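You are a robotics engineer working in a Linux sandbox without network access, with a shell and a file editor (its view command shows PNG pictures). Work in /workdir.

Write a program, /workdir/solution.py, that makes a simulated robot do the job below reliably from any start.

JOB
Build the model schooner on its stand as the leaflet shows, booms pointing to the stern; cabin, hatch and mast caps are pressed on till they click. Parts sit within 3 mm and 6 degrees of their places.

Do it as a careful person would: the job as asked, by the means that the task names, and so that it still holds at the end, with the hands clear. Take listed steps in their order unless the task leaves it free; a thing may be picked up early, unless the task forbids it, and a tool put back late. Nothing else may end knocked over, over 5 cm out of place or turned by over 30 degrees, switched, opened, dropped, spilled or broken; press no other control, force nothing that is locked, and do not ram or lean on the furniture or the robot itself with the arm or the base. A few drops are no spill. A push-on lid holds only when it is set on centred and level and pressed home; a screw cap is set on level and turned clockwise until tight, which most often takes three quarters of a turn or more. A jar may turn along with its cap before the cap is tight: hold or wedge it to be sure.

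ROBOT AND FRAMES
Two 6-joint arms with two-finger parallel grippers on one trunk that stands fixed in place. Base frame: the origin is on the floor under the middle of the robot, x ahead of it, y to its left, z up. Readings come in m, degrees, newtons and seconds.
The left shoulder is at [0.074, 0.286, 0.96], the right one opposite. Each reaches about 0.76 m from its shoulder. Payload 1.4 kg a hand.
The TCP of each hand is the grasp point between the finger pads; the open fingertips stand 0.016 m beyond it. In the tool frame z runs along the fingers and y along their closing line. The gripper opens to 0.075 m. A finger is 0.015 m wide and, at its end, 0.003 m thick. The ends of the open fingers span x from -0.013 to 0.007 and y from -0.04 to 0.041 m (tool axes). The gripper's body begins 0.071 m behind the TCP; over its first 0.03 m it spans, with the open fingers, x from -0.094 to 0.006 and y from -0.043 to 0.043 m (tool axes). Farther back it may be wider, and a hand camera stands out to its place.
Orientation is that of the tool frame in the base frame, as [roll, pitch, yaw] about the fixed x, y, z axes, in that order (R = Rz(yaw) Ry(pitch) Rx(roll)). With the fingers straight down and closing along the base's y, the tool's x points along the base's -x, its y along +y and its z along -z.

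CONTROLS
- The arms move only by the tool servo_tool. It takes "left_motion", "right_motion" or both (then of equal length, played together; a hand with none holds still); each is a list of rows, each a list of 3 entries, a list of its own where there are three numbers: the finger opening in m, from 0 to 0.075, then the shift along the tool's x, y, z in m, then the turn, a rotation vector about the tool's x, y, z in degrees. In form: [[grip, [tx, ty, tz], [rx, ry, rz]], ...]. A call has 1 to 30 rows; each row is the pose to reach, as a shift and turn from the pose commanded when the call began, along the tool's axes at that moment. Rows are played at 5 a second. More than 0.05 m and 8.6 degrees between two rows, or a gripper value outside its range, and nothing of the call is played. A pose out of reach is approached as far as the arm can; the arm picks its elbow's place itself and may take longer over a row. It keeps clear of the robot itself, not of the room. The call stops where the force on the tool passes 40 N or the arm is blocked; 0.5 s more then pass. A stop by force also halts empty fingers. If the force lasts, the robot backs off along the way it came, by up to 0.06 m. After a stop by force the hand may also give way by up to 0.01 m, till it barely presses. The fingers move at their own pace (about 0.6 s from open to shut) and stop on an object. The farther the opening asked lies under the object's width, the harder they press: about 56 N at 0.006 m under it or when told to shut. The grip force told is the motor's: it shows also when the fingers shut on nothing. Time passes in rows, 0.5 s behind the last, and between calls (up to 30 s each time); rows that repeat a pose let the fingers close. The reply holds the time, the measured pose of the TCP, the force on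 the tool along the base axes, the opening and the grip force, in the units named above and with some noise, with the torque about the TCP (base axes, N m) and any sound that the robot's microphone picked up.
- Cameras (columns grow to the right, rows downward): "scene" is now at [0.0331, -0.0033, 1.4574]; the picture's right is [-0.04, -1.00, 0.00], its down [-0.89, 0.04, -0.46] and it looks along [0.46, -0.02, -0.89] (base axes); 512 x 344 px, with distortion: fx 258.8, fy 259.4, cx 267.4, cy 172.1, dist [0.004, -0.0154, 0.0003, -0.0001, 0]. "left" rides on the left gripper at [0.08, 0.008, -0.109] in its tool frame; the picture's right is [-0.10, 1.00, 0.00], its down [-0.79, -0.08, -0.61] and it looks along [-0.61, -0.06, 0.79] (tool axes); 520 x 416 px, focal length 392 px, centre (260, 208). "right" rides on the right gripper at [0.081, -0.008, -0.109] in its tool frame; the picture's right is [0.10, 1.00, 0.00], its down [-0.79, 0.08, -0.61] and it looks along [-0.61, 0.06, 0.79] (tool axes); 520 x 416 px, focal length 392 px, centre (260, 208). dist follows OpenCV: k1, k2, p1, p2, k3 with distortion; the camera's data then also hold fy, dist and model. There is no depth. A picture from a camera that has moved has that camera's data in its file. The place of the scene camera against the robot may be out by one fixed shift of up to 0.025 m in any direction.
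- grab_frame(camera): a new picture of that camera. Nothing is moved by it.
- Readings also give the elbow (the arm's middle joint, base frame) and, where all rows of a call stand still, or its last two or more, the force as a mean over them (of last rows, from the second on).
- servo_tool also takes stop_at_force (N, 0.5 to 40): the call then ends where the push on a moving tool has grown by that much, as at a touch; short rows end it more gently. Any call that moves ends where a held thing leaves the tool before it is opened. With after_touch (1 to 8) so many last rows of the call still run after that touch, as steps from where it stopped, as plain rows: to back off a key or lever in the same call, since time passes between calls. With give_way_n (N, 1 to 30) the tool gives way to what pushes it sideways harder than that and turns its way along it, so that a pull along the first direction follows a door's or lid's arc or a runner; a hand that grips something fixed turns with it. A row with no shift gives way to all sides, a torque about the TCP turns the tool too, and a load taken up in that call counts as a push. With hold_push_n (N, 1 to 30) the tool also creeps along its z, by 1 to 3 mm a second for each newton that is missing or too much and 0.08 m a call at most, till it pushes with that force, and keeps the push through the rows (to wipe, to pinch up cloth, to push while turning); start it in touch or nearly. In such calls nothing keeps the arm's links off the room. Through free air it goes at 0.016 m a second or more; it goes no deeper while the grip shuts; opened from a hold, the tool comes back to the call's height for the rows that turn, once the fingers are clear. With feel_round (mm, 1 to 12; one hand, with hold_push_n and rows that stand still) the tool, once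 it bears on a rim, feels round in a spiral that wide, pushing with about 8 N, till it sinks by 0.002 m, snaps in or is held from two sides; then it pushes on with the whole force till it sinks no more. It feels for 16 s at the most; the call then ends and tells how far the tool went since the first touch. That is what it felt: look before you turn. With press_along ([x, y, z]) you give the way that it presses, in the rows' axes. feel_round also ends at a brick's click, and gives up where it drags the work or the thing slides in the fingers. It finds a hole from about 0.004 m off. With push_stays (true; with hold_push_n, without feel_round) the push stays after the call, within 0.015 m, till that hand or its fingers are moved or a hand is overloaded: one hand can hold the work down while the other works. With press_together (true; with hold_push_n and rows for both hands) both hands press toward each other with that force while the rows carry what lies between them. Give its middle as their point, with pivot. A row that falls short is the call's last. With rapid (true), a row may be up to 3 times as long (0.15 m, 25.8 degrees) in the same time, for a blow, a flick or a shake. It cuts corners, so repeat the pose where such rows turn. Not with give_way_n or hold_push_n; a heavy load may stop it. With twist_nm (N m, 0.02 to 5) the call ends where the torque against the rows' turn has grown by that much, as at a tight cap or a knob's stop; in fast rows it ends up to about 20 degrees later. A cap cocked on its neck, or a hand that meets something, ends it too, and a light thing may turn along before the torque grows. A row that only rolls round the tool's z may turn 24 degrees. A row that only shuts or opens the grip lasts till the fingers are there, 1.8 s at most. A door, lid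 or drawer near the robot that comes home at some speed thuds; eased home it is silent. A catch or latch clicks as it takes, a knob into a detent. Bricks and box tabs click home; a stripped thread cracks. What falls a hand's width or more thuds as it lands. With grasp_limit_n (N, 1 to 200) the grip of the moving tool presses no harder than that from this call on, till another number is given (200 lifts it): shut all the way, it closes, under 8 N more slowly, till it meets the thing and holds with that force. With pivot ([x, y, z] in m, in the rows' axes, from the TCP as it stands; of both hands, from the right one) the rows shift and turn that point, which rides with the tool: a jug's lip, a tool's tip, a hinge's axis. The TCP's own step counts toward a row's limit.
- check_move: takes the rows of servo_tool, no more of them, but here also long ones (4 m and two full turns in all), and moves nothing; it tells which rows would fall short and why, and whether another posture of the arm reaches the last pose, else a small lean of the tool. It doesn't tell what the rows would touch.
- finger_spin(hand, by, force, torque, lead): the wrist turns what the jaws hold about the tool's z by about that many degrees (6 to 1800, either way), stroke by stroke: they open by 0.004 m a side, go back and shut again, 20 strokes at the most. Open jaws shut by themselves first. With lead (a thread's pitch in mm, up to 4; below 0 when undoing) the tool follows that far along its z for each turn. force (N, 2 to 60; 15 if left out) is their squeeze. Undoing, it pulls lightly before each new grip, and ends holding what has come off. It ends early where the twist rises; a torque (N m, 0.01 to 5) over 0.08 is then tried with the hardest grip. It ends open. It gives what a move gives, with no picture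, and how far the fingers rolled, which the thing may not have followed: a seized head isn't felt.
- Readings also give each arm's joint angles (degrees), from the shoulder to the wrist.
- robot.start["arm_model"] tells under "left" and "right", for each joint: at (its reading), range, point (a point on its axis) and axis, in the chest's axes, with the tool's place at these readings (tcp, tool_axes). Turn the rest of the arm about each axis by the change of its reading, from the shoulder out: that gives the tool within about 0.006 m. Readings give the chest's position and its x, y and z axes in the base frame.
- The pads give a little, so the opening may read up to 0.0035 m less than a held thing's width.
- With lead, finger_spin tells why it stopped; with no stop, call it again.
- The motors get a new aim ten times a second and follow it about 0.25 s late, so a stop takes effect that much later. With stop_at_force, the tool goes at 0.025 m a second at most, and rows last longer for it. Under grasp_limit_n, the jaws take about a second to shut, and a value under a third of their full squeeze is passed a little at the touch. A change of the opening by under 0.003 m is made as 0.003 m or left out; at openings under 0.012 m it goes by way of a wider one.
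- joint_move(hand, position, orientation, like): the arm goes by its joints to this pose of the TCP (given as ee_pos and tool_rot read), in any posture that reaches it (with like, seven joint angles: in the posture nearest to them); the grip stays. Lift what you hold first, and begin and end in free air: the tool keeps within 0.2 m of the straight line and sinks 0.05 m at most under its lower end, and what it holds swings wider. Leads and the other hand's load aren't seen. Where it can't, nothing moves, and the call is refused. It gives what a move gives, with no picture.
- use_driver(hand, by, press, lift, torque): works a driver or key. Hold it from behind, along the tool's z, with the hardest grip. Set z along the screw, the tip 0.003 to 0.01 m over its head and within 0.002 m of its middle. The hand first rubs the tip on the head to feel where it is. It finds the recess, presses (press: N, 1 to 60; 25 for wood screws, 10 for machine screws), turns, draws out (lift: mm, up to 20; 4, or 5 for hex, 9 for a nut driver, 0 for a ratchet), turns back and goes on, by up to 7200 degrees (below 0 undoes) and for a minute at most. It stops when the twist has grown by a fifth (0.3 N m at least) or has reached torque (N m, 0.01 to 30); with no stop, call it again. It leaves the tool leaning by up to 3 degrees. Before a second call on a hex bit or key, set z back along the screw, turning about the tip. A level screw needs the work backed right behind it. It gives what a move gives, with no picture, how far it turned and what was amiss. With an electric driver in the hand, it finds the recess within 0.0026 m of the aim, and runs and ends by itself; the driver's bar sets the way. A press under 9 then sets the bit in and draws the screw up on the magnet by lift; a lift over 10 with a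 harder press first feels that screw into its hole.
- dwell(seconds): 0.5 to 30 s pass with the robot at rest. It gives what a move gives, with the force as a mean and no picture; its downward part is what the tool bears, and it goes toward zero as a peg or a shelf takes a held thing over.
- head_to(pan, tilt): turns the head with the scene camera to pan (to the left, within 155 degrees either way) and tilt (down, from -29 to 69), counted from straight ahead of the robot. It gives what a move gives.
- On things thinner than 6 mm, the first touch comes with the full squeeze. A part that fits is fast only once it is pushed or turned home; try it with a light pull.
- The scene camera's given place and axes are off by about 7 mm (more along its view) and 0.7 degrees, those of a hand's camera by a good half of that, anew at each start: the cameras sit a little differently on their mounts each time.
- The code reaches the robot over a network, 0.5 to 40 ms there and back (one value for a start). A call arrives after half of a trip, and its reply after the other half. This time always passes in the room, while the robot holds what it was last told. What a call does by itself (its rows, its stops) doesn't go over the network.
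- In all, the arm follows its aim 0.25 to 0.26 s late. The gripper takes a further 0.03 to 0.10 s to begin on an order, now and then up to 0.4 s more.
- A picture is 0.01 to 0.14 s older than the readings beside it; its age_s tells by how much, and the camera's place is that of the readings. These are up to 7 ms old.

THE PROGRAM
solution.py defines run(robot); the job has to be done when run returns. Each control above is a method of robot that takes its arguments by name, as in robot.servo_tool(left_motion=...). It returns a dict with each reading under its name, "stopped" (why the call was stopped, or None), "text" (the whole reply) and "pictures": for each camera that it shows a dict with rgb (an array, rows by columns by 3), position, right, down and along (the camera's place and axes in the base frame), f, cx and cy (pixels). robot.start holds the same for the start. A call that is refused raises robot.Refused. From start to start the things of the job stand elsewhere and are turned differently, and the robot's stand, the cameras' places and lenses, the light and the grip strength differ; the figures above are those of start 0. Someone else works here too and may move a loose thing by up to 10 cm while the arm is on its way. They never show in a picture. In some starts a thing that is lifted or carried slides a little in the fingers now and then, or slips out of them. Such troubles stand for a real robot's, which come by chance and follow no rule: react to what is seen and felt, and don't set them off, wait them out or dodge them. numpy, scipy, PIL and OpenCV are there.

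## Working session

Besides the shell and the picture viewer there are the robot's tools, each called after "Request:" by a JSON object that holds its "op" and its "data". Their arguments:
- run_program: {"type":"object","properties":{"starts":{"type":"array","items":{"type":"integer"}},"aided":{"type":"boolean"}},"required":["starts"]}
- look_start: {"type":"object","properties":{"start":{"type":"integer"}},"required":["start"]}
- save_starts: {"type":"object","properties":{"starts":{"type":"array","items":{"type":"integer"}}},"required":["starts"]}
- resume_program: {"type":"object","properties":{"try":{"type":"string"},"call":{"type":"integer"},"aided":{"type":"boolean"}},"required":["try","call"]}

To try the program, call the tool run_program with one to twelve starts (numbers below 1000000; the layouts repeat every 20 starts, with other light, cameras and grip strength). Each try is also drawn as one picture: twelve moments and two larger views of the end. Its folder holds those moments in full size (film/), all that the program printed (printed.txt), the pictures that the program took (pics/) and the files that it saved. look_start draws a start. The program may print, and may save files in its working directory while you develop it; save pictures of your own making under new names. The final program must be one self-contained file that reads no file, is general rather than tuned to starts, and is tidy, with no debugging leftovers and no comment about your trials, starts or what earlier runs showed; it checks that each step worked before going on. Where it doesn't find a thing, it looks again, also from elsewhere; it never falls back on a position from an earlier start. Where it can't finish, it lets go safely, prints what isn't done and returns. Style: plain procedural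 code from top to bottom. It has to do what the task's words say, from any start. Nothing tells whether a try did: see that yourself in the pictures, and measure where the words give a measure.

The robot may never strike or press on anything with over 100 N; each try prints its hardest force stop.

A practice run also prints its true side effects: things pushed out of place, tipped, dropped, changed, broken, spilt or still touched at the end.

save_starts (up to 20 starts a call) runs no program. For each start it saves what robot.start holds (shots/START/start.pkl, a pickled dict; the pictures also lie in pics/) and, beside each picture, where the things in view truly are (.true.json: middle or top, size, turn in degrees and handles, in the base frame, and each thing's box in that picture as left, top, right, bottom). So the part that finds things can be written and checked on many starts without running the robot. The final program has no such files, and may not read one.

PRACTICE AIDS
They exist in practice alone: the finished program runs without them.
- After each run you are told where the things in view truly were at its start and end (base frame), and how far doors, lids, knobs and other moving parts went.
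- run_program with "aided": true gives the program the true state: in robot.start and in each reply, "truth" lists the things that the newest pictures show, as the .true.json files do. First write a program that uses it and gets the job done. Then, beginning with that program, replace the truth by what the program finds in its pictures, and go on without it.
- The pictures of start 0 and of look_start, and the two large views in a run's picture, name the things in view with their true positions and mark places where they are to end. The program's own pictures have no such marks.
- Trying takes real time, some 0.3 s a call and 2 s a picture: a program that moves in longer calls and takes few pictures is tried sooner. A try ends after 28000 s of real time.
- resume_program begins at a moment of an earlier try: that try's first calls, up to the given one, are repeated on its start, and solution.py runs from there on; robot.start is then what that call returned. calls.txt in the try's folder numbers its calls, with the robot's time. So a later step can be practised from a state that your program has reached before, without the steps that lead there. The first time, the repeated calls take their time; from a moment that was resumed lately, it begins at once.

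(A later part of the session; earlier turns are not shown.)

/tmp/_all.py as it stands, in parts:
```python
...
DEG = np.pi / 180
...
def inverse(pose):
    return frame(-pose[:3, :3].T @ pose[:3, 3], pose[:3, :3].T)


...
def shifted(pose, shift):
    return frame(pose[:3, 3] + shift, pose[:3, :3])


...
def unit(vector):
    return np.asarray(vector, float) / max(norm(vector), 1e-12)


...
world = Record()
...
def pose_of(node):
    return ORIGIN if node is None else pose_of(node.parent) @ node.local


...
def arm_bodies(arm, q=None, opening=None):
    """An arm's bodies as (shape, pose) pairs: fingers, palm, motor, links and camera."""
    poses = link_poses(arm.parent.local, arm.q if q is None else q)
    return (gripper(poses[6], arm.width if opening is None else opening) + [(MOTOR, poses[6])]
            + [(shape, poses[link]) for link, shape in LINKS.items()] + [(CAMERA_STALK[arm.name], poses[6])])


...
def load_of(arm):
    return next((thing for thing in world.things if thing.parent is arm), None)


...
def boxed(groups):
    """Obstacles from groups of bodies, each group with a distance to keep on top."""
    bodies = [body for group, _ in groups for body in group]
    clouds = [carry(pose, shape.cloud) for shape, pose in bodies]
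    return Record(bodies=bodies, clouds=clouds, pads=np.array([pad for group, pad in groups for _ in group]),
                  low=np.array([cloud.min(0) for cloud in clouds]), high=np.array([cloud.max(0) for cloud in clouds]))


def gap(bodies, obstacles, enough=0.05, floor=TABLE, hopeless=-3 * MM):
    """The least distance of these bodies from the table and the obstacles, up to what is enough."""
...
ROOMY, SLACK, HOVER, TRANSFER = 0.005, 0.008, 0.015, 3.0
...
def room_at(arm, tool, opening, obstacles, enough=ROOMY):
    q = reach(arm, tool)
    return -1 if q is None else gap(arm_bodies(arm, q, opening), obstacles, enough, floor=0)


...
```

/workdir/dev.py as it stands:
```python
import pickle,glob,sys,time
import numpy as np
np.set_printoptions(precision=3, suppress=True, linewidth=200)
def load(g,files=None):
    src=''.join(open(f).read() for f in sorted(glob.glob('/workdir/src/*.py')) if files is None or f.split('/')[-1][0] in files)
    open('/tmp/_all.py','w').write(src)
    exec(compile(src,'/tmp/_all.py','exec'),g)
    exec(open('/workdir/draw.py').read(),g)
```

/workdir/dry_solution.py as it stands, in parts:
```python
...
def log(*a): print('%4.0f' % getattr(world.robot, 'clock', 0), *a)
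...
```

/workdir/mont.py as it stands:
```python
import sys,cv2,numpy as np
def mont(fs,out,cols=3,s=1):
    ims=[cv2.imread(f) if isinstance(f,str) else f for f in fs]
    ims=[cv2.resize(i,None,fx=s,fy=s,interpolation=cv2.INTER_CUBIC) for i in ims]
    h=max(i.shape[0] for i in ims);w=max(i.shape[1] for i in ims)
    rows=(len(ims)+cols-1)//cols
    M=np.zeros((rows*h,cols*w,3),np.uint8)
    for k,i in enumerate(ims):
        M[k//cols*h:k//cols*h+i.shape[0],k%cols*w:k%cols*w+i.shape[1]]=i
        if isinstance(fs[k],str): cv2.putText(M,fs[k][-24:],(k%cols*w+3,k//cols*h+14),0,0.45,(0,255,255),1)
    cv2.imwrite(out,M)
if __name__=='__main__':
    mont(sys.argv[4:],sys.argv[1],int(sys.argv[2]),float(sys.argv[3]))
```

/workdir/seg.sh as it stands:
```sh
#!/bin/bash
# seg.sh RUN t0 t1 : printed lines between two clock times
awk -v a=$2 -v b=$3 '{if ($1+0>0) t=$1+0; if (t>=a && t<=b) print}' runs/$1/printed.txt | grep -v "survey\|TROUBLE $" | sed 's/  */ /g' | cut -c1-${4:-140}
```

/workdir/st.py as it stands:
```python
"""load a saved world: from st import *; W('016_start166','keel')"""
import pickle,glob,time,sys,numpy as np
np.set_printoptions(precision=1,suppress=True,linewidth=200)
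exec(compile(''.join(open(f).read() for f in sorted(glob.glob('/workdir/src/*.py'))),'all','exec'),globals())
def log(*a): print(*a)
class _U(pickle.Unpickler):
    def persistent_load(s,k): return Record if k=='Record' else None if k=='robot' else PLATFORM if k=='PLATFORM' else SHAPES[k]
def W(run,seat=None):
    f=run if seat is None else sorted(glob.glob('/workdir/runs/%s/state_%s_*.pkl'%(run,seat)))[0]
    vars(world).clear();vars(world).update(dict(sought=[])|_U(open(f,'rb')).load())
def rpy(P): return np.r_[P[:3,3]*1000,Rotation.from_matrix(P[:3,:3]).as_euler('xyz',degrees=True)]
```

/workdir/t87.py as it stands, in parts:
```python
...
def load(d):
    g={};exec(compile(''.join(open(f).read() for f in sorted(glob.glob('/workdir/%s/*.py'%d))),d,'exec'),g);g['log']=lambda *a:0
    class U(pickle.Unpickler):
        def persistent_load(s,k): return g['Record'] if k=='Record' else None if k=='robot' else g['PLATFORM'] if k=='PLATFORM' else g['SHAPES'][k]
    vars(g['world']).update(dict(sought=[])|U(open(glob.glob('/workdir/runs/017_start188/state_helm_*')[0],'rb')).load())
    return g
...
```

```bash
cd /workdir && cat v/up217.txt | tail -3; cat t80.py; cat tr.py; sed -n 1,116p src/b_parts.py | grep -n "SEATS" -A28 | head -60; python - <<'E'
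import pickle
L=pickle.load(open('/workdir/runs/018_start202/log.pkl','rb'))
t=[e for e in L if e['call']=='grab_frame'][-1]['reply']['truth']
for x in t[:30]: print({k:v for k,v in x.items() if k not in('box','boxes')})
E
```

```text
import re,glob,collections,numpy as np,sys
np.set_printoptions(precision=1,suppress=True,linewidth=200)
D=collections.defaultdict(list)
for f in sorted(glob.glob('runs/%s*/printed.txt'%sys.argv[1])):
    for l in open(f):
        m=re.search(r'seat (.*?) \[(.*?)\] true \[(.*?)\] yaw (-?\d+) tilt (\d+)',l)
        if m: D[m[1]].append([*map(float,m[2].split()),float(m[3].split()[2]),(float(m[4])+90)%180-90,float(m[5])])
for k,v in D.items():
    v=np.array(v);print(k.ljust(13),len(v),'med',np.median(v,0),'sd',v.std(0))
print(np.array(D['large gaff']));print(np.array(D['small gaff']))
"""tr.py RUN t0 t1 names.. : true poses relative to the deck whenever they change"""
import sys,pickle,numpy as np
L=pickle.load(open('runs/%s/log.pkl'%sys.argv[1],'rb'));t0,t1=map(float,sys.argv[2:4]);names=sys.argv[4:]
last={};deck=None;lastdeck=None
for e in L:
    r=e['reply'];T=r.get('truth') if e['call']=='grab_frame' else None
    clock=r.get('clock') or globals().get('clock',0);r['clock']=clock
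    if not T: continue
    for t in T:
        if t['name']=='model deck': deck=t
    if not t0<=r['clock']<=t1 or deck is None: continue
    a=np.radians(deck['yaw']);R=np.array([[np.cos(a),np.sin(a),0],[-np.sin(a),np.cos(a),0],[0,0,1]]);out=[]
    d=np.r_[np.array(deck['centre'])*1000,deck['yaw']]
    if lastdeck is None or abs(d-lastdeck).max()>1.1: out.append('DECK %s'%d.round().astype(int));lastdeck=d
    for t in T:
        if any(n in t['name'] for n in names):
            c=R@(np.array(t['centre'])-deck['centre'])*1000
            if abs(c[0])>170 or abs(c[1])>100: continue
            k=(t['name'],c[0]>0 if 'mast' in t['name'] else 0);v=np.r_[c,0 if 'mast' in t['name'] else (t['yaw']-deck['yaw']+180)%360-180,t.get('tilt',0)]
            if k not in last or abs(v-last[k]).max()>1.5: out.append('%s %s'%(t['name'].replace('model ','')[:8],' '.join(map(str,v.round().astype(int)))));last[k]=v
    if out: print(round(r['clock']),'#%d'%e['pic'],' | '.join(out))
94:SEATS = {  # part, what it sits on, where on that, how far it slides on or in, and the step of the leaflet
95-    name: (name, "stand", (0, 0, KEEL_LEVEL + 12 * k), PIN_TOP - KEEL_LEVEL - 12 * k, 2 + k) for k, name in enumerate(PLANKS)} | {
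96-    "cabin": ("cabin", "deck", (STERN_PIN, 0, 10), 11, 8), "hatch": ("hatch", "deck", (0, 0, 10), 11, 8),
97-    "helm": ("helm", "deck", (-114.5, 0, 10), 9, 9), "bowsprit": ("bowsprit", "deck", (112, 0, 10), 9, 9),
98-    "port cask": ("cask", "deck", (66, 12, 10), 9, 9), "starboard cask": ("cask", "deck", (66, -12, 10), 9, 9),
99-    "main mast": ("mast", "deck", (MAIN_MAST, 0, 10), 21, 10), "foremast": ("mast", "deck", (FORE_MAST, 0, 10), 21, 10),
100-    "large gaff": ("large gaff", "main mast", (0, 0, GAFF_LEVEL), MAST_TOP - GAFF_LEVEL, 11),
101-    "small gaff": ("small gaff", "foremast", (0, 0, GAFF_LEVEL), MAST_TOP - GAFF_LEVEL, 11), "jib": ("jib", "deck", (91, 0, 10), 9, 11),
102-    "main cap": ("cap", "main mast", (0, 0, MAST_TOP - 8), 8, 12), "fore cap": ("cap", "foremast", (0, 0, MAST_TOP - 8), 8, 12)}
103-CLICKING = ("cabin", "hatch", "cap")
104-BORES = {"mast": 3.9, "cask": 2.7, "helm": 2.95, "bowsprit": 2.95, "jib": 2.95}
105-
106-
107-def rests_of(name):
108-    return [turn(Y * pitch * DEG) @ turn(X * roll * DEG) for roll, pitch in [(0, 0)] * (name not in NEVER_UPRIGHT) + RESTS.get(name, [])]
109-
110-
111-def resting(name, axes, place):
112-    """The pose of a part, turned that way, whose middle is over this place on a flat top."""
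113-    shape = SHAPES[name]
114-    return frame(place - (*(axes @ shape.centre)[:2], (shape.corners @ axes[2]).min()), axes)
115-
116-
{'name': 'model stand', 'centre': [0.483, 0.043, 0.794], 'size': [0.2, 0.085, 0.108], 'yaw': -95.0, 'tilt': 0, 'foot_top_z': [0.74, 0.848]}
{'name': 'black keel', 'centre': [0.483, 0.048, 0.774], 'size': [0.178, 0.026, 0.012], 'yaw': -95.0, 'tilt': 0, 'foot_top_z': [0.768, 0.78]}
{'name': 'red hull plank', 'centre': [0.483, 0.045, 0.786], 'size': [0.208, 0.043, 0.012], 'yaw': -95.0, 'tilt': 0, 'foot_top_z': [0.78, 0.792]}
{'name': 'white hull plank', 'centre': [0.483, 0.042, 0.798], 'size': [0.232, 0.052, 0.012], 'yaw': -94.0, 'tilt': 0, 'foot_top_z': [0.792, 0.804]}
{'name': 'yellow hull plank', 'centre': [0.483, 0.04, 0.81], 'size': [0.25, 0.056, 0.012], 'yaw': -94.0, 'tilt': 0, 'foot_top_z': [0.804, 0.816]}
{'name': 'blue hull plank', 'centre': [0.483, 0.038, 0.822], 'size': [0.263, 0.058, 0.012], 'yaw': -94.0, 'tilt': 0, 'foot_top_z': [0.816, 0.828]}
{'name': 'model deck', 'centre': [0.483, 0.038, 0.833], 'size': [0.268, 0.059, 0.01], 'yaw': -94.0, 'tilt': 0, 'foot_top_z': [0.828, 0.838]}
{'name': 'model helm', 'centre': [0.492, 0.154, 0.845], 'size': [0.014, 0.02, 0.031], 'yaw': -94.0, 'tilt': 0, 'foot_top_z': [0.829, 0.86]}
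{'name': 'model cask', 'centre': [0.49, -0.029, 0.842], 'size': [0.014, 0.014, 0.026], 'yaw': 169.0, 'tilt': 0, 'foot_top_z': [0.829, 0.855]}
{'name': 'model cask', 'centre': [0.466, -0.027, 0.842], 'size': [0.014, 0.014, 0.026], 'yaw': -68.0, 'tilt': 0, 'foot_top_z': [0.829, 0.855]}
{'name': 'model bowsprit', 'centre': [0.474, -0.096, 0.838], 'size': [0.068, 0.01, 0.019], 'yaw': -92.0, 'tilt': 0, 'foot_top_z': [0.829, 0.848]}
{'name': 'jib sail', 'centre': [0.475, -0.063, 0.889], 'size': [0.089, 0.011, 0.121], 'yaw': -96.0, 'tilt': 0, 'foot_top_z': [0.829, 0.95]}
{'name': 'model mast', 'centre': [0.487, 0.078, 0.892], 'size': [0.013, 0.013, 0.149], 'yaw': -139.0, 'tilt': 4, 'foot_top_z': [0.817, 0.967]}
{'name': 'model mast', 'centre': [0.48, 0.002, 0.891], 'size': [0.013, 0.013, 0.149], 'yaw': -104.0, 'tilt': 4, 'foot_top_z': [0.817, 0.966]}
{'name': 'large gaff sail', 'centre': [0.492, 0.121, 0.916], 'size': [0.097, 0.014, 0.107], 'yaw': -96.0, 'tilt': 5, 'foot_top_z': [0.858, 0.974]}
{'name': 'small gaff sail', 'centre': [0.484, 0.03, 0.913], 'size': [0.067, 0.014, 0.098], 'yaw': -97.0, 'tilt': 4, 'foot_top_z': [0.862, 0.964]}
```

```bash
cd /workdir; python tr.py 018_start214 1300 1900 mast gaff | cut -c1-200 | head -50; cat v/up217.txt | tail -2
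```

```text
1304 #236 DECK [413  32 833 -91] | mast -36 0 85 0 1
1320 #240 mast -36 0 73 0 0
1330 #242 mast -36 -1 58 0 0
1360 #247 mast 38 3 95 0 0
1368 #248 mast 40 1 86 0 1
1390 #254 mast 40 0 67 0 0
1400 #256 mast 40 0 58 0 0
1425 #261 large ga -77 0 198 1 1
1432 #262 large ga -78 0 193 0 1
1440 #264 large ga -73 0 192 0 0
1446 #266 large ga -75 3 187 0 2
1456 #268 large ga -80 2 192 0 2
1468 #270 large ga -76 2 176 -1 0
1483 #272 mast -38 0 58 0 2 | large ga -81 2 85 -1 3
1523 #278 small ga 15 0 195 0 1
1529 #279 small ga 17 1 188 0 1
1538 #281 small ga 13 -1 188 1 0
1542 #283 small ga 15 0 188 0 0
1546 #285 small ga 14 1 174 0 1
1561 #287 mast 38 1 58 0 2 | large ga -82 6 84 -5 4 | small ga 10 1 81 0 3
1632 #303 mast -40 1 59 0 4 | mast 36 1 59 0 3 | large ga -84 8 83 -6 5 | small ga 8 1 80 0 4
1701 #315 large ga -84 6 83 -7 5
1770 #329 small ga 8 1 80 -2 4
1833 #337 mast -41 -1 59 0 4 | large ga -85 -1 83 2 4
```

View /workdir/runs/018_start214/film.png

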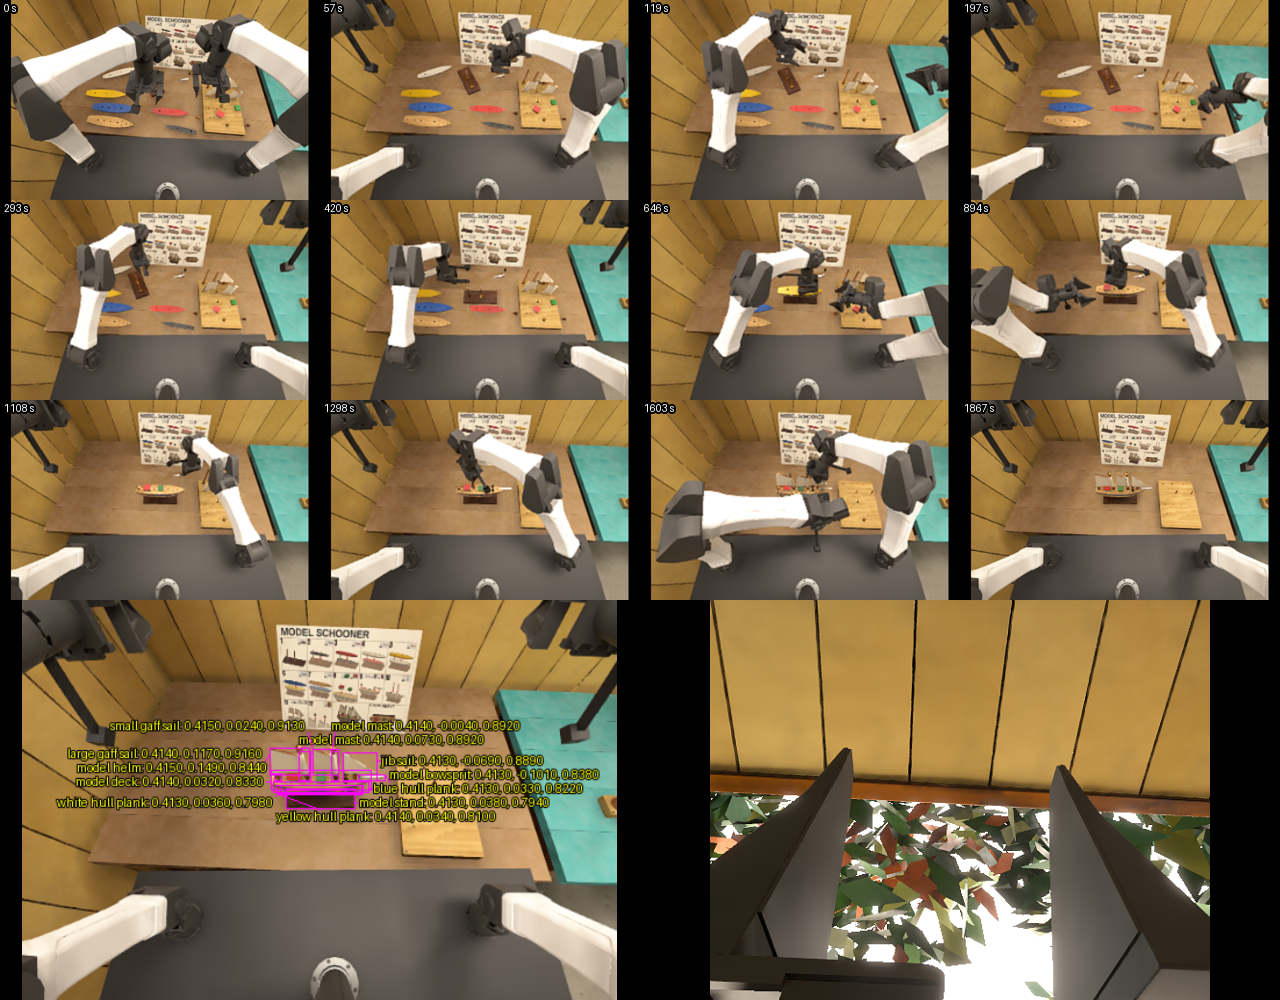

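```bash
cd /workdir && ls runs | tr '\n' ' '; for r in $(ls runs | grep ^016); do echo "== $r"; grep -c rake_mast runs/$r/solution.py; grep "FITTED.*gaff" runs/$r/printed.txt | tr '\n' ' '; echo; done 2>/dev/null | head -50
```

```text
002_start1 003_start0 004_start0 005_start1 006_start17 007_start0 007_start16 007_start17 007_start8 008_start16 008_start3 008_start9 009_start7 010_start100 010_start101 010_start102 010_start103 010_start104 010_start105 010_start106 010_start107 010_start108 010_start109 010_start110 010_start111 011_start101 011_start102 011_start106 011_start109 012_start101 012_start102 012_start106 013_start102 013_start122 014_start112 014_start113 014_start114 014_start115 015_start140 015_start141 015_start142 015_start143 015_start147 015_start148 015_start149 015_start152 015_start154 015_start156 015_start157 015_start159 016_start160 016_start161 016_start162 016_start164 016_start165 016_start166 016_start170 016_start171 016_start173 016_start175 016_start176 016_start178 017_start180 017_start181 017_start183 017_start184 017_start185 017_start186 017_start187 017_start188 017_start189 017_start190 017_start193 017_start198 018_start202 018_start204 018_start207 018_start211 018_start212 018_start214 018_start215 018_start216 018_start217 018_start219 == 016_start160
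0
2255 FITTED large gaff 2336 FITTED small gaff 
== 016_start161
0

== 016_start162
0

== 016_start164
0
1575 FITTED large gaff 1686 FITTED small gaff 
== 016_start165
0
1757 FITTED large gaff 1898 FITTED small gaff 2294 FITTED large gaff 2709 FITTED large gaff 2743 FITTED small gaff 
== 016_start166
0

== 016_start170
0

== 016_start171
0
2027 FITTED large gaff 
== 016_start173
0

== 016_start175
0
2652 FITTED large gaff 2767 FITTED small gaff 
== 016_start176
0

== 016_start178
0
```

```bash
cd /workdir && python tr.py 016_start160 2200 3500 mast gaff | cut -c1-160 | head -30; echo; python tr.py 016_start164 1540 3500 mast gaff | cut -c1-160 | head -30;  echo; python tr.py 016_start175 2620 3500 mast gaff | cut -c1-160 | head -30; tail -2 v/up217.txt; grep -n "mast\|gaff\|MAST" src/b_parts.py | cut -c1-220
```

```text
2207 #330 DECK [435 -35 833 -85] | mast -35 -4 59 0 4 | mast 41 -1 58 0 0 | large ga -33 -48 83 92 4
2245 #336 large ga -32 -48 83 94 5
2287 #342 small ga 24 -22 192 55 0
2296 #343 small ga 24 -19 188 55 1
2316 #349 small ga 24 -21 189 55 1
2320 #351 small ga 25 -21 173 55 1
2336 #353 mast 40 -2 58 0 2 | large ga -29 -49 83 97 5 | small ga 24 -25 81 55 3
2424 #367 mast -33 -4 59 0 4 | mast 39 -3 58 0 4 | large ga -27 -48 84 98 5 | small ga 22 -26 80 55 4
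2439 #369 mast 37 -3 58 0 5 | large ga -25 -47 84 99 5 | small ga 20 -27 79 54 5
2450 #371 large ga -23 -47 83 100 5 | small ga 20 -25 80 53 5
2500 #381 large ga -26 -46 84 100 3
2512 #383 large ga -25 -48 83 100 5
2533 #385 mast -35 -2 58 0 2 | large ga -28 -45 85 100 2
2549 #387 mast -35 -5 59 0 5 | large ga -27 -48 83 100 5 | small ga 18 -26 80 53 5
2621 #401 mast 35 -2 58 0 5 | small ga 17 -24 79 53 5
2640 #403 small ga 18 -26 80 53 5
2657 #405 large ga -25 -48 83 100 6 | small ga 16 -23 79 53 5
2668 #407 small ga 18 -26 79 52 6
2683 #409 small ga 16 -24 79 52 6
2701 #411 mast 35 -4 59 0 7 | small ga 16 -26 79 51 7

1545 #257 DECK [495 -32 833 -94] | mast -36 0 58 0 0 | mast 39 1 58 0 0 | large ga -35 -43 194 91 1
1554 #259 large ga -36 -41 193 91 2
1560 #263 large ga -36 -41 178 92 1
1575 #265 mast -36 -3 59 0 3 | large ga -35 -47 84 91 3
1602 #270 small ga 38 -25 196 90 0
1612 #271 small ga 39 -27 189 90 0
1620 #273 small ga 40 -25 189 92 1
1631 #277 small ga 40 -28 188 91 1
1635 #279 small ga 40 -25 174 91 1
1650 #281 mast 40 -4 58 0 4 | small ga 41 -32 80 90 4
1679 #285 small ga 42 -32 80 92 4
1875 #317 mast -34 -3 59 0 4 | mast 42 -4 58 0 4 | large ga -33 -47 84 91 4
1922 #327 DECK [497 -31 833 -93]
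1961 #333 mast -34 -4 59 0 4
1999 #341 large ga -31 -48 84 92 5
2014 #343 small ga 45 -33 79 93 5
2030 #345 large ga -30 -48 84 94 5
2096 #356 large ga -28 -47 84 95 5
2111 #358 mast -33 -3 59 0 4 | large ga -27 -46 84 97 5 | small ga 46 -32 79 95 5
2144 #362 large ga -25 -47 84 99 5
2220 #376 large ga -23 -45 84 101 5
2279 #386 large ga -22 -45 84 103 5
2294 #388 DECK [499 -30 833 -92]
2306 #390 large ga -20 -46 84 105 5
2356 #399 small ga 45 -31 80 97 4
2368 #401 large ga -18 -45 83 107 5
2382 #403 small ga 47 -30 80 97 4
2397 #405 large ga -17 -45 83 109 5
2455 #415 large ga -15 -45 83 110 6
2468 #417 large ga -14 -44 83 112 6

2621 #405 DECK [485  63 833 -95] | mast -41 4 59 0 6 | mast 40 0 58 0 0 | large ga -72 35 82 -44 6
2643 #408 large ga -72 37 81 -45 7
2687 #413 small ga 32 23 200 -75 0
2695 #414 small ga 34 24 192 -75 0
2701 #416 small ga 30 23 185 -76 2
2706 #418 small ga 34 25 188 -77 1
2716 #422 small ga 33 25 173 -76 0
2731 #424 mast 39 2 58 0 3 | small ga 33 30 80 -76 4
2847 #442 large ga -70 37 82 -45 7 | small ga 31 31 80 -74 3
2865 #444 small ga 29 31 80 -74 4
2874 #446 mast 37 3 58 0 4 | small ga 27 31 80 -73 4
2901 #450 mast 36 5 58 0 5 | large ga -71 37 82 -47 7 | small ga 26 32 79 -72 6
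7:STERN_PIN, MAIN_MAST, FORE_MAST = -72.0, -36.0, 40.0
8:KEEL_LEVEL, PIN_TOP, COLLAR, GAFF_LEVEL, MAST_TOP = 27, 107.2, 26.3, 28.2, 128
9:MAST_PIVOT = frame(-Z * 5 * MM)
11:MAST_HOLES = [(MAIN_MAST, 0, 3.9, 16), (FORE_MAST, 0, 3.9, 16)]
18:    "blue plank": ((-126.8, 249.8, 55.3), (-132.3, 264.2, 58.4), 12, "blue", PIN_HOLES + MAST_HOLES),
19:    "deck": ((-132.3, 264.1, 58.6), (-133.8, 268, 59), 10, "pale wood", PIN_HOLES + MAST_HOLES + PEG_HOLES),
50:def gaff_shape(boom, peak, height):
78:    "mast": make_shape([(lathe([(0, 6.25), (COLLAR, 6.25)]), "wood"), (lathe([(-21, 2.7), (-19.5, 3.75), (0, 3.75)]), "wood"),
79:                        (lathe([(COLLAR, 3.75), (MAST_TOP - 1.7, 3.75), (MAST_TOP - 0.3, 2.4)]), "wood")]),
82:    "small gaff": gaff_shape(58, 43, 94.8),
83:    "large gaff": gaff_shape(88, 65.3, 103.8),
88:    "cask": [(0, 93), (180, 0)], "cap": [(0, 90)], "helm": [(0, -90), (0, 90), (90, 21), (-90, 21)], "mast": [(0, 91.5)],
91:    "small gaff": [(90, -4), (-90, -4)], "large gaff": [(90, -3), (-90, -3)]}
92:NEVER_UPRIGHT = ("helm", "bowsprit", "mast", "jib")
93:ROUND = ("cask", "cap", "mast")
99:    "main mast": ("mast", "deck", (MAIN_MAST, 0, 10), 21, 10), "foremast": ("mast", "deck", (FORE_MAST, 0, 10), 21, 10),
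100:    "large gaff": ("large gaff", "main mast", (0, 0, GAFF_LEVEL), MAST_TOP - GAFF_LEVEL, 11),
101:    "small gaff": ("small gaff", "foremast", (0, 0, GAFF_LEVEL), MAST_TOP - GAFF_LEVEL, 11), "jib": ("jib", "deck", (91, 0, 10), 9, 11),
102:    "main cap": ("cap", "main mast", (0, 0, MAST_TOP - 8), 8, 12), "fore cap": ("cap", "foremast", (0, 0, MAST_TOP - 8), 8, 12)}
104:BORES = {"mast": 3.9, "cask": 2.7, "helm": 2.95, "bowsprit": 2.95, "jib": 2.95}
```

```bash
cd /workdir && for r in runs/018_*; do echo "== $r"; grep -B3 -A0 "^Trouble" $r/printed.txt | grep -v "^--" | awk '/^Trouble/{print prev " >>> " $0} {prev=substr($0,1,70)}' | cut -c1-230 | uniq | head -14; done
```

```text
== runs/018_start202
 363   width 12.2 of 13.7 moved [-1.2 -0.7 -2.4] >>> Trouble: the right arm was stopped: stopped in row 5 (right hand): the held thing left the tool; the commanded pose is now the measured one
 553   #89 lifted red pl 0.64/0.96/77 s1 n3 err [ 3 -3 -1] >>> Trouble: the left arm was stopped: stopped in row 5 (left hand): the held thing left the tool; the commanded pose is now the measured one
1142   #198 put down large  0.65/0.96/195 s2 n1 err [ 5 -2  1] >>> Trouble: there is no way to move the helm
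1188   #203 put down mast 0.54/0.90/129 s15 n1 err [-2 -1  0] >>> Trouble: there is no way to move the helm
1210   width 0.0 of 25.0 moved [1.3 2.3 1.3] >>> Trouble: the fingers missed the helm
1268   width 0.0 of 25.0 moved [ 3.8  1.  -2.1] >>> Trouble: the fingers missed the helm
1335   width 0.0 of 32.4 moved [-7.7 18.  19.9] >>> Trouble: the fingers missed the helm
1396   #224 put down helm BAD 0.14/0.21/76 s5 n7 err [20  1  0] >>> Trouble: there is no way to move the helm
== runs/018_start204
 615   #105 touch white  BAD 0.11/0.17/154 s11 n1 err [76 -8  0] >>> Trouble: the white plank isn't where it was
 665   dragged [-90.2 -51.   -1. ] [-86.6 -50.    0. ] >>> Trouble: there is no way to move the white plank
1188   #214 put down mast 0.58/0.94/133 s1 n7 bad keel err [ 5 -6  0] >>> Trouble: there is no way to move the helm
1245   #219 put down mast 0.50/0.84/133 s19 n2 err [ 7 -4  0] >>> Trouble: there is no way to move the helm
1284   #223 put down helm 0.45/0.67/64 s2 n5 err [ 6 -6  0] >>> Trouble: there is no way to move the helm
1455   width 0.0 of 68.0 moved [36.4 -2.4 13.9] >>> Trouble: the fingers missed the bowsprit
1866   #334 put down small  0.70/0.93/111 s4 n4 err [ 5 -3  1] >>> Trouble: there is no way to move the large gaff
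== runs/018_start207
 484   short row [-70.   61.9 -38.   55.7  -3.7  14.9] >>> Trouble: the left arm didn't get where it was sent
 573   #86 lifted white  0.83/1.10/61 s7 n1 err [-2 -7  0] >>> Trouble: the left arm was stopped: stopped in row 6 (left hand): the held thing left the tool; the commanded pose is now the measured one
 678   #105 lifted yellow 0.77/1.10/73 s0 n2 err [-3 -5  0] >>> Trouble: the left arm was stopped: stopped in row 9 (left hand): the held thing left the tool; the commanded pose is now the measured one
1021   dragged [ 0.9 54.4  6.2] [ 0. 60.  0.] >>> Trouble: there is no way to move the hatch
1331   #218 hover cask unseen n4 err [-2 -4  0] >>> Trouble: the cask isn't where it was
1450   short row [-83.4 -21.5   7.4  44.9  17.3 -71.1] >>> Trouble: the left arm didn't get where it was sent
2016   #357 hover large  unseen n7 bad jib err [-2 -3  0] >>> Trouble: the large gaff isn't where it was
== runs/018_start211
1135   #194 put down mast 0.46/0.82/119 s1 n2 err [-5  5  0] >>> Trouble: there is no way to move the bowsprit
1267   #216 put down cask BAD 0.25/0.44/52 s27 n1 err [-4 19 -3] >>> Trouble: there is no way to move the cask
== runs/018_start212
 328   #46 hover stand BAD 0.04/0.12/171 s1 n6 err [ -3 -85   0] >>> Trouble: the stand isn't where it was
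 647   dragged [-167.1  -90.9   -2.9] [-164.5  -95.     0. ] >>> Trouble: there is no way to move the white plank
1117   #185 put down helm BAD 0.38/0.63/55 s1 n7 err [ 0 -3  0] >>> Trouble: the helm hasn't got to its place
1733   seat small gaff [-0.   0.   0.1 -0.   0.2  7.4] true [-3.7  0.5 >>> Trouble: the small gaff doesn't sit as it should
== runs/018_start214
 296   #41 hover stand BAD 0.09/0.22/164 s8 n2 err [-22  44   0] >>> Trouble: the stand isn't where it was
== runs/018_start215
 600   dragged [-54.5  29.6  -2. ] [-52.  30.   0.] >>> Trouble: there is no way to move the white plank
1196   #215 put down bowspr BAD 0.06/0.20/72 s0 n8 err [ 4  2 -1] >>> Trouble: the bowsprit hasn't got to its place
1381   seen [-3.3  1.4  0.3] >>> Trouble: out of the right arm's reach
2192   #414 over bowspr 0.56/0.79/111 s22 tray 0.53/0.86/72 s0 n4 err  >>> Trouble: the bowsprit doesn't go there as it is held
2537   seen [-3.5  6.5  0.6] >>> Trouble: the bowsprit doesn't go in
2821   seen [-0.4  0.9 -1.4] >>> Trouble: the bowsprit doesn't go in
== runs/018_start216
 520   #85 lifted white  0.76/1.07/72 s2 n1 err [ 5 -2 -1] >>> Trouble: the left arm was stopped: stopped in row 1 (left hand): the held thing left the tool; the commanded pose is now the measured one
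 602   #97 lifted white  0.74/1.05/73 s1 n1 err [ 4 -1 -1] >>> Trouble: the left arm was stopped: stopped in row 5 (left hand): the held thing left the tool; the commanded pose is now the measured one
 671   #105 hover white  BAD 0.08/0.12/97 s7 n1 err [57 58  0] >>> Trouble: the white plank isn't where it was
1112   #188 put down hatch BAD 0.23/0.39/102 s12 n10 >>> Trouble: the hatch hasn't got to its place
1206   #201 put down hatch BAD 0.18/0.32/101 s1 n6 bad white  >>> Trouble: the hatch hasn't got to its place
1532   #250 put down small  0.71/0.95/112 s3 n6 err [ 5 -1  1] >>> Trouble: there is no way to move the jib
1601   down 1 [ 0.   1.  -0.6] >>> Trouble: there is no way to move the bowsprit
1651   #266 put down bowspr BAD 0.09/0.28/98 s0 n4 bad red pl white  e >>> Trouble: there is no way to move the bowsprit
1829   seat bowsprit [ 0.5 -0.1  5.8  0.8 -0.2 -0. ] true [ 4.5 -1.2 - >>> Trouble: the bowsprit doesn't sit as it should
== runs/018_start217
 336   #52 lifted keel 0.43/0.77/70 s1 n3 err [9 2 0] >>> Trouble: the left arm was stopped: stopped in row 5 (left hand): the held thing left the tool; the commanded pose is now the measured one
 479   #77 lifted red pl 0.62/0.95/71 s1 n4 err [11  1  0] >>> Trouble: the right arm was stopped: stopped in row 4 (right hand): the held thing left the tool; the commanded pose is now the measured one
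 608   dragged [-102.8   -1.9   -3. ] [-100.    0.    0.] >>> Trouble: there is no way to move the white plank
 654   #102 put down yellow 0.89/1.20/101 s0 n4 bad keel err [9 0 0] >>> Trouble: there is no way to move the white plank
 676   dragged [-28.1  14.6  -0.7] [-26.  15.   0.] >>> Trouble: there is no way to move the white plank
1627   #281 lifted mast 0.77/0.93/86 s1 n5 err [9 1 0] >>> Trouble: there is no place to put the mast down
1627 TROUBLE  >>> Trouble: there is no place to put the mast down
Giving up: a step has failed again and again >>> Trouble: there is no place to put the mast down
1627 TROUBLE  >>> Trouble: there is no place to put the mast down
== runs/018_start219
 624   short row [ 81.8 -13.7  33.7  37.  -22.3  80.2] >>> Trouble: the right arm didn't get where it was sent
```

```bash
cd /workdir && ./seg.sh 018_start202 1188 1480 170; echo; ./seg.sh 018_start204 1430 1480 170; tail -2 v/up217.txt
```

```text
1188 #203 put down mast 0.54/0.90/129 s15 n1 err [-2 -1 0]
Trouble: there is no way to move the helm
1188 helm right legs 4 value 23.6 width 25.0 tilt 20 to [376.6 9.7 748.6]
1198 #204 hover helm 0.50/0.80/46 s4 n3 err [-4 -8 1]
1200 #205 hover helm 0.50/0.78/42 s4 n3 err [-4 -8 1]
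1204 grip miss [ 1.1 -0.3 -2.2]
1206 grip miss [-2.8 -0.5 -2.2]
1208 grip miss [-0.6 -0. -1.9]
1210 width 0.0 of 25.0 moved [1.3 2.3 1.3]
Trouble: the fingers missed the helm
1222 #206 confirm helm BAD 0.06/0.07/74 s0 n3 err [ -5 -29 1]
1226 #207 confirm helm BAD 0.10/0.14/56 s5 n4 err [ -5 -29 1]
1251 inspect helm [ 610. -281.7 747.6] #210 #211 helm 0.44/0.71/19 helm 0.46/0.71/14
1251 THINGS missing [] off ('stand', array([ 0, -4, 0])) ('mast', array([-6, -5, 0])) ('jib', array([-8, -5, -1])) ('small ', array([-8, -3, 1])) ('large ', array([ 7, -2
1251 helm right legs 3 value 19.2 width 25.0 tilt 21 to [369.8 -45.4 748.6]
1257 #212 hover helm 0.54/0.81/26 s1 n3 err [-5 -7 1]
1260 #213 hover helm 0.61/0.85/24 s4 n3 err [-5 -7 1]
1262 grip miss [-0.4 1.5 -1.9]
1264 grip miss [ 2. 0.3 -1.9]
1267 grip miss [-1.3 -0.5 -0. ]
1268 width 0.0 of 25.0 moved [ 3.8 1. -2.1]
Trouble: the fingers missed the helm
1302 inspect helm [ 606.2 -273.1 748.7] #216 #217 helm 0.49/0.77/20 helm 0.50/0.76/18
1302 THINGS missing [] off ('stand', array([ 0, -4, 0])) ('mast', array([-6, -5, 0])) ('jib', array([-8, -5, -1])) ('small ', array([-7, -3, 1])) ('large ', array([ 7, -2
1302 room helm 9.2 [] None
1302 snatch helm right [False False False] 32 [-20.6 -3.8 -69. ]
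1321 #218 hover helm 0.75/0.86/14 s1 n3 err [-4 -7 1]
1323 #219 hover helm 0.73/0.78/12 s1 n3 err [-4 -7 1]
1327 grip miss [ 9.2 -0.5 -18.6]
1330 grip miss [ 9. -0.5 -18.2]
1333 grip miss [ 9.1 -0.2 -17.5]
1335 width 0.0 of 32.4 moved [-7.7 18. 19.9]
Trouble: the fingers missed the helm
1350 #220 confirm helm 0.60/0.86/63 s9 n3 err [-4 -7 1]
1350 room helm 11.8 [] None
1350 snatch helm right [False False False] 33 [-19.3 -8.5 -68.8]
1368 #221 hover helm 0.75/0.88/14 s1 n3 err [-4 -7 1]
1371 #222 hover helm 0.91/0.96/12 s0 n3 err [-4 -7 1]
1374 grip miss [-0.8 0. -1. ]
1376 grip miss [-0. -0. -1.8]
1378 grip miss [-3.1 -0.4 -0.9]
1380 width 19.2 of 33.1 moved [ 2.9 0.1 -0.3]
1381 helm right legs 1 value 3.5 width 33.1 tilt 21 to [360.9 23.8 748.8]
1387 #223 over helm BAD 0.14/0.24/50 s11 n8 err [ 3 9 10]
1392 put [-0.4 -1.1 -3. -0.1 0.1 -0.1]
1396 #224 put down helm BAD 0.14/0.21/76 s5 n7 err [20 1 0]
Trouble: there is no way to move the helm
1442 inspect helm [379. 32. 747.4] #229 #230 helm 0.43/0.72/20 helm 0.44/0.69/13
1442 THINGS missing [] off ('stand', array([ 0, -4, 0])) ('mast', array([-6, -5, 0])) ('jib', array([-8, -5, -1])) ('small ', array([-8, -3, 1])) ('large ', array([ 7, -2
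1442 helm left legs 2 value 9.8 width 10.8 tilt 21 to [490.1 155.1 838.2]
1448 #231 hover helm 0.55/0.79/59 s1 n3 err [ 0 -2 0]
1450 #232 hover helm 0.54/0.81/59 s3 n3 err [ 0 -2 0]
1453 grip miss [ 0.1 -0.2 -0.9]
1454 width 10.7 of 10.8 moved [-0. 0.3 1.1]
1456 #233 lifted helm 0.48/0.74/43 s2 n2 err [ 1 -2 0]
1466 #234 over helm 0.60/0.81/42 s2 deck 0.71/1.02/48 s1 n5 err [ 1 -4 -1]
1475 slipped helm None 0.59 0.72 [ 0.3 0.1 -0.3 -0.2 1.7 0.2]
1475 #235 right helm 0.49/0.72/43 s2 deck 0.65/0.92/104 s2 n9 err [ 2 -4 -1]
1475 seen [ 2.4 -0.5 6.5]
1478 #236 right helm 0.44/0.62/41 s1 deck 0.70/0.99/118 s4 n10 err [ 2 -4 -1]
1478 seen [ 2.3 -0.5 6.7]

1441 #252 hover bowspr 0.74/1.06/65 s6 n5 err [ 6 -4 0]
1443 #253 hover bowspr 0.76/1.08/65 s1 n5 err [ 6 -4 0]
1447 grip miss [ -4.2 2.2 -19.8]
1450 grip miss [ -4. 2.4 -19.6]
1453 grip miss [ -3.8 2.5 -19.3]
1455 width 0.0 of 68.0 moved [36.4 -2.4 13.9]
Trouble: the fingers missed the bowsprit
1468 #254 confirm bowspr 0.76/1.11/147 s1 n8 err [ 6 -4 0]
1468 bowsprit right legs 1 value 7.7 width 68.0 tilt 10 to [ 486.4 -136.2 837.4]
1476 #255 hover bowspr 0.73/1.05/66 s2 n5 err [ 6 -4 0]
1479 #256 hover bowspr 0.73/1.05/65 s1 n5 err [ 6 -4 0]
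```

```bash
cd /workdir && cat > tx.py <<'E'
"""tx.py RUN t0 t1: replies' texts"""
import sys,pickle,numpy as np,re
L=pickle.load(open('runs/%s/log.pkl'%sys.argv[1],'rb'));t0,t1=map(float,sys.argv[2:4])
for k,e in enumerate(L):
    r=e['reply']
    if e['call']!='grab_frame' and t0<=r.get('clock',-1)<=t1:
        h='left' if 'left_motion' in e['kw'] or e['kw'].get('hand')=='left' else 'right'
        txt=' '.join(l for l in r['text'].split('\n') if not re.match(r'(left|right)_|clock|chest|head',l))
        print(k,round(r['clock'],1),e['call'][:5],h,np.round(np.array(r[h+'_ee_pos'])*1000).astype(int),'cmd',np.round(e['command'][h][:3,3]*1000).astype(int),'F',r[h+'_force'],'q',np.round(r[h+'_joint angles']).astype(int),'w',r[h+'_width'],txt[:int(sys.argv[4]) if sys.argv[4:] else 100])
E
python tx.py 018_start204 1440 1458; python tx.py 018_start202 1322 1338; python shv.py 1 2 018_start204 253 254; cp v/a.png v/b.png
```

```text
690 1441.0 servo right [ 406 -255  803] cmd [389 -46 876] F [0.3, -0.4, 0.2] q [ 14  38   0  96  56  88 -76] w 0.0747 right joints allow a turn about the tool's z of: [200.0, -40.0]
692 1443.4 servo right [ 403 -256  791] cmd [ 403 -254  798] F [0.3, -0.7, 0.7] q [ 14  39   0  98  54  88 -76] w 0.0747 right joints allow a turn about the tool's z of: [200.0, -40.0]
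694 1444.8 servo right [ 403 -255  787] cmd [ 401 -255  788] F [-1.2, 0.2, 9.2] q [ 14  39   0  98  52  89 -75] w 0.0747 right joints allow a turn about the tool's z of: [200.0, -40.0]
695 1446.9 servo right [ 403 -255  786] cmd [ 397 -251  771] F [-0.8, 0.5, 12.6] q [ 14  40   0  99  52  90 -75] w 0.0747 right joints allow a turn about the tool's z of: [200.0, -40.0]
696 1448.0 servo right [ 403 -257  786] cmd [ 396 -250  762] F [-1.3, 2.2, 14.1] q [ 14  40   0  99  52  90 -76] w 0.0744 right joints allow a turn about the tool's z of: [200.0, -40.0]
697 1450.2 servo right [ 403 -257  786] cmd [ 396 -253  761] F [-2.6, 1.8, 17.8] q [ 14  40   0  99  52  90 -76] w 0.0744 right joints allow a turn about the tool's z of: [200.0, -40.0]
698 1451.3 servo right [ 403 -257  786] cmd [ 394 -253  753] F [-2.2, 1.4, 16.8] q [ 14  39   0  99  52  90 -76] w 0.0744 right joints allow a turn about the tool's z of: [200.0, -40.0]
699 1453.4 servo right [ 403 -257  786] cmd [ 394 -252  754] F [-1.8, 2.8, 22.2] q [ 14  39   0  99  51  90 -75] w 0.0744 right joints allow a turn about the tool's z of: [200.0, -40.0]
700 1454.7 servo right [ 436 -256  780] cmd [ 392 -252  745] F [3.4, -0.3, 15.5] q [ 14  40   0  99  44  91 -77] w 0.0 right joints allow a turn about the tool's z of: [200.0, -40.0]
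701 1456.0 servo right [ 404 -257  786] cmd [ 392 -252  745] F [-4.1, 1.7, 20.7] q [ 14  39   0  99  51  90 -76] w 0.0744 right joints allow a turn about the tool's z of: [200.0, -40.0]
702 1457.1 servo right [ 403 -253  785] cmd [ 392 -252  745] F [-2.5, -0.9, -0.1] q [ 13  40   0  98  53  86 -77] w 0.0751 right joints allow a turn about the tool's z of: [200.0, -40.0]
623 1323.1 servo right [ 588 -274  780] cmd [ 586 -274  784] F [-2.1, 0.6, -0.1] q [ 4 63  0 54 46 94  2] w 0.0568 right joints allow a turn about the tool's z of: [120.0, -120.0]
625 1324.6 servo right [ 588 -274  775] cmd [ 588 -274  775] F [-6.4, -0.5, 5.7] q [ 4 64  0 52 47 94  2] w 0.0568 right joints allow a turn about the tool's z of: [120.0, -120.0]
626 1326.7 servo right [ 588 -274  776] cmd [ 594 -274  759] F [-6.7, 0.7, 7.3] q [ 4 66  0 49 50 94  2] w 0.0568 right joints allow a turn about the tool's z of: [120.0, -120.0]
627 1327.8 servo right [ 588 -274  774] cmd [ 597 -274  751] F [-2.4, 1.6, 11.2] q [ 4 65  0 51 48 94  2] w 0.0568 right joints allow a turn about the tool's z of: [120.0, -120.0]
628 1330.0 servo right [ 588 -274  775] cmd [ 595 -274  747] F [-9.0, 1.5, 11.5] q [ 4 66  0 50 49 94  2] w 0.0568 right joints allow a turn about the tool's z of: [120.0, -120.0]
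629 1331.1 servo right [ 588 -274  774] cmd [ 601 -275  741] F [-3.6, 2.0, 12.2] q [ 4 65  0 50 49 94  2] w 0.0568 right joints allow a turn about the tool's z of: [120.0, -120.0]
630 1333.2 servo right [ 588 -274  774] cmd [ 593 -275  739] F [-6.4, 2.4, 15.2] q [ 4 66  0 50 49 94  2] w 0.0568 right joints allow a turn about the tool's z of: [120.0, -120.0]
631 1334.8 servo right [ 590 -256  777] cmd [ 599 -275  734] F [-9.0, 2.7, 13.8] q [ 5 66  0 50 49 91  2] w 0.0 right joints allow a turn about the tool's z of: [120.0, -120.0]
632 1336.1 servo right [ 589 -232  778] cmd [ 599 -275  734] F [-7.3, 6.4, 14.2] q [ 6 65  0 50 49 87  3] w 0.0563 right joints allow a turn about the tool's z of: [120.0, -120.0]
633 1338.0 servo right [ 590 -271  772] cmd [ 599 -275  734] F [3.2, 0.2, 0.3] q [ 4 63  0 57 42 93  2] w 0.057 right joints allow a turn about the tool's z of: [120.0, -120.0]
```

View /workdir/v/b.png

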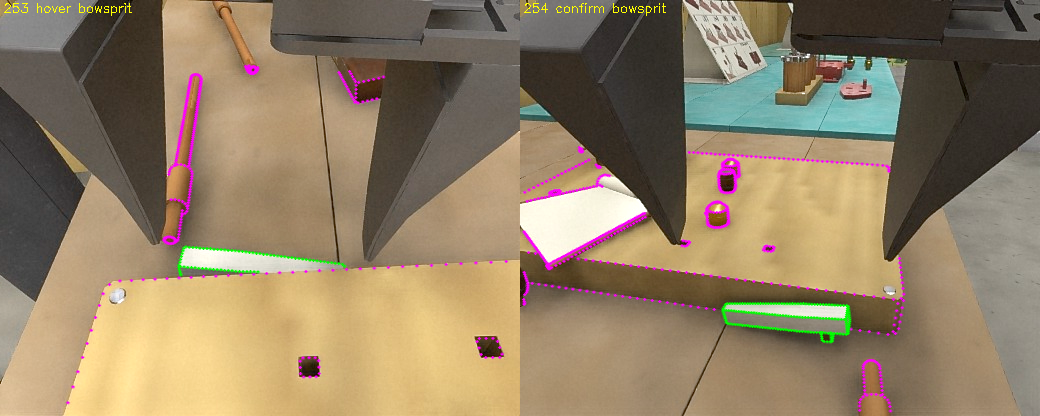

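```bash
cd /workdir && for i in $(seq 56); do [ -f v/st_217_1626.pkl ] && break; sleep 10; done; tail -2 v/up217.txt; ls v/st_*
```

```text
1624   width 6.9 of 7.5 moved [-1.8 -0.3 -3.3]
1627   #281 lifted mast 0.77/0.93/86 s1 n5 err [9 1 0]
v/st_217_1626.pkl
```

```bash
cd /workdir && export OMP_NUM_THREADS=1 OPENBLAS_NUM_THREADS=1; cat > t91.py <<'E'
from st import *
W('v/st_217_1626.pkl')
a=world.arms['right'];t=load_of(a);print(t.name,rpy(t.local),rpy(inverse(t.local)),rpy(pose_of(t)),a.q/DEG)
itself=boxed([([(t.shape,pose_of(t))],0)])
tool=pose_of(a)
for b in arm_bodies(a,a.q,t.width+SLACK): print(round(gap([b],itself,0.02,floor=0)*1000,1),end=' ')
for way in (-tool[:3, 2], unit(Z - tool[:3, 2]), Z):
    print([round(1000*room_at(a,shifted(tool,way*l),t.width+SLACK,itself,0.012),1) for l in np.arange(0,0.13,0.012)])
E
python t91.py
```

```text
mast [  14.4    0.    56.2  179.9  -22.  -179.8] [  -7.7   -0.1   57.5  180.    22.  -179.8] [ 583.5 -299.7  798.5   -0.2    0.2    2.6] [  0.4  52.  -30.2  47.1   0.7  -2.3]
4.0 4.0 -0.8 20.0 20.0 20.0 20.0 20.0 [np.float64(-0.8), np.float64(4.0), np.float64(4.3), np.float64(4.6), np.float64(4.8), np.float64(6.0), 12.0, 12.0, 12.0, 12.0, 12.0]
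[np.float64(-0.8), np.float64(4.0), np.float64(4.0), np.float64(4.1), np.float64(4.2), np.float64(4.4), np.float64(4.7), np.float64(9.0), 12.0, 12.0, 12.0]
[np.float64(-0.8), np.float64(4.0), np.float64(3.9), np.float64(3.9), np.float64(3.9), np.float64(3.8), np.float64(3.8), np.float64(3.7), np.float64(10.3), -1000, -1000]
```

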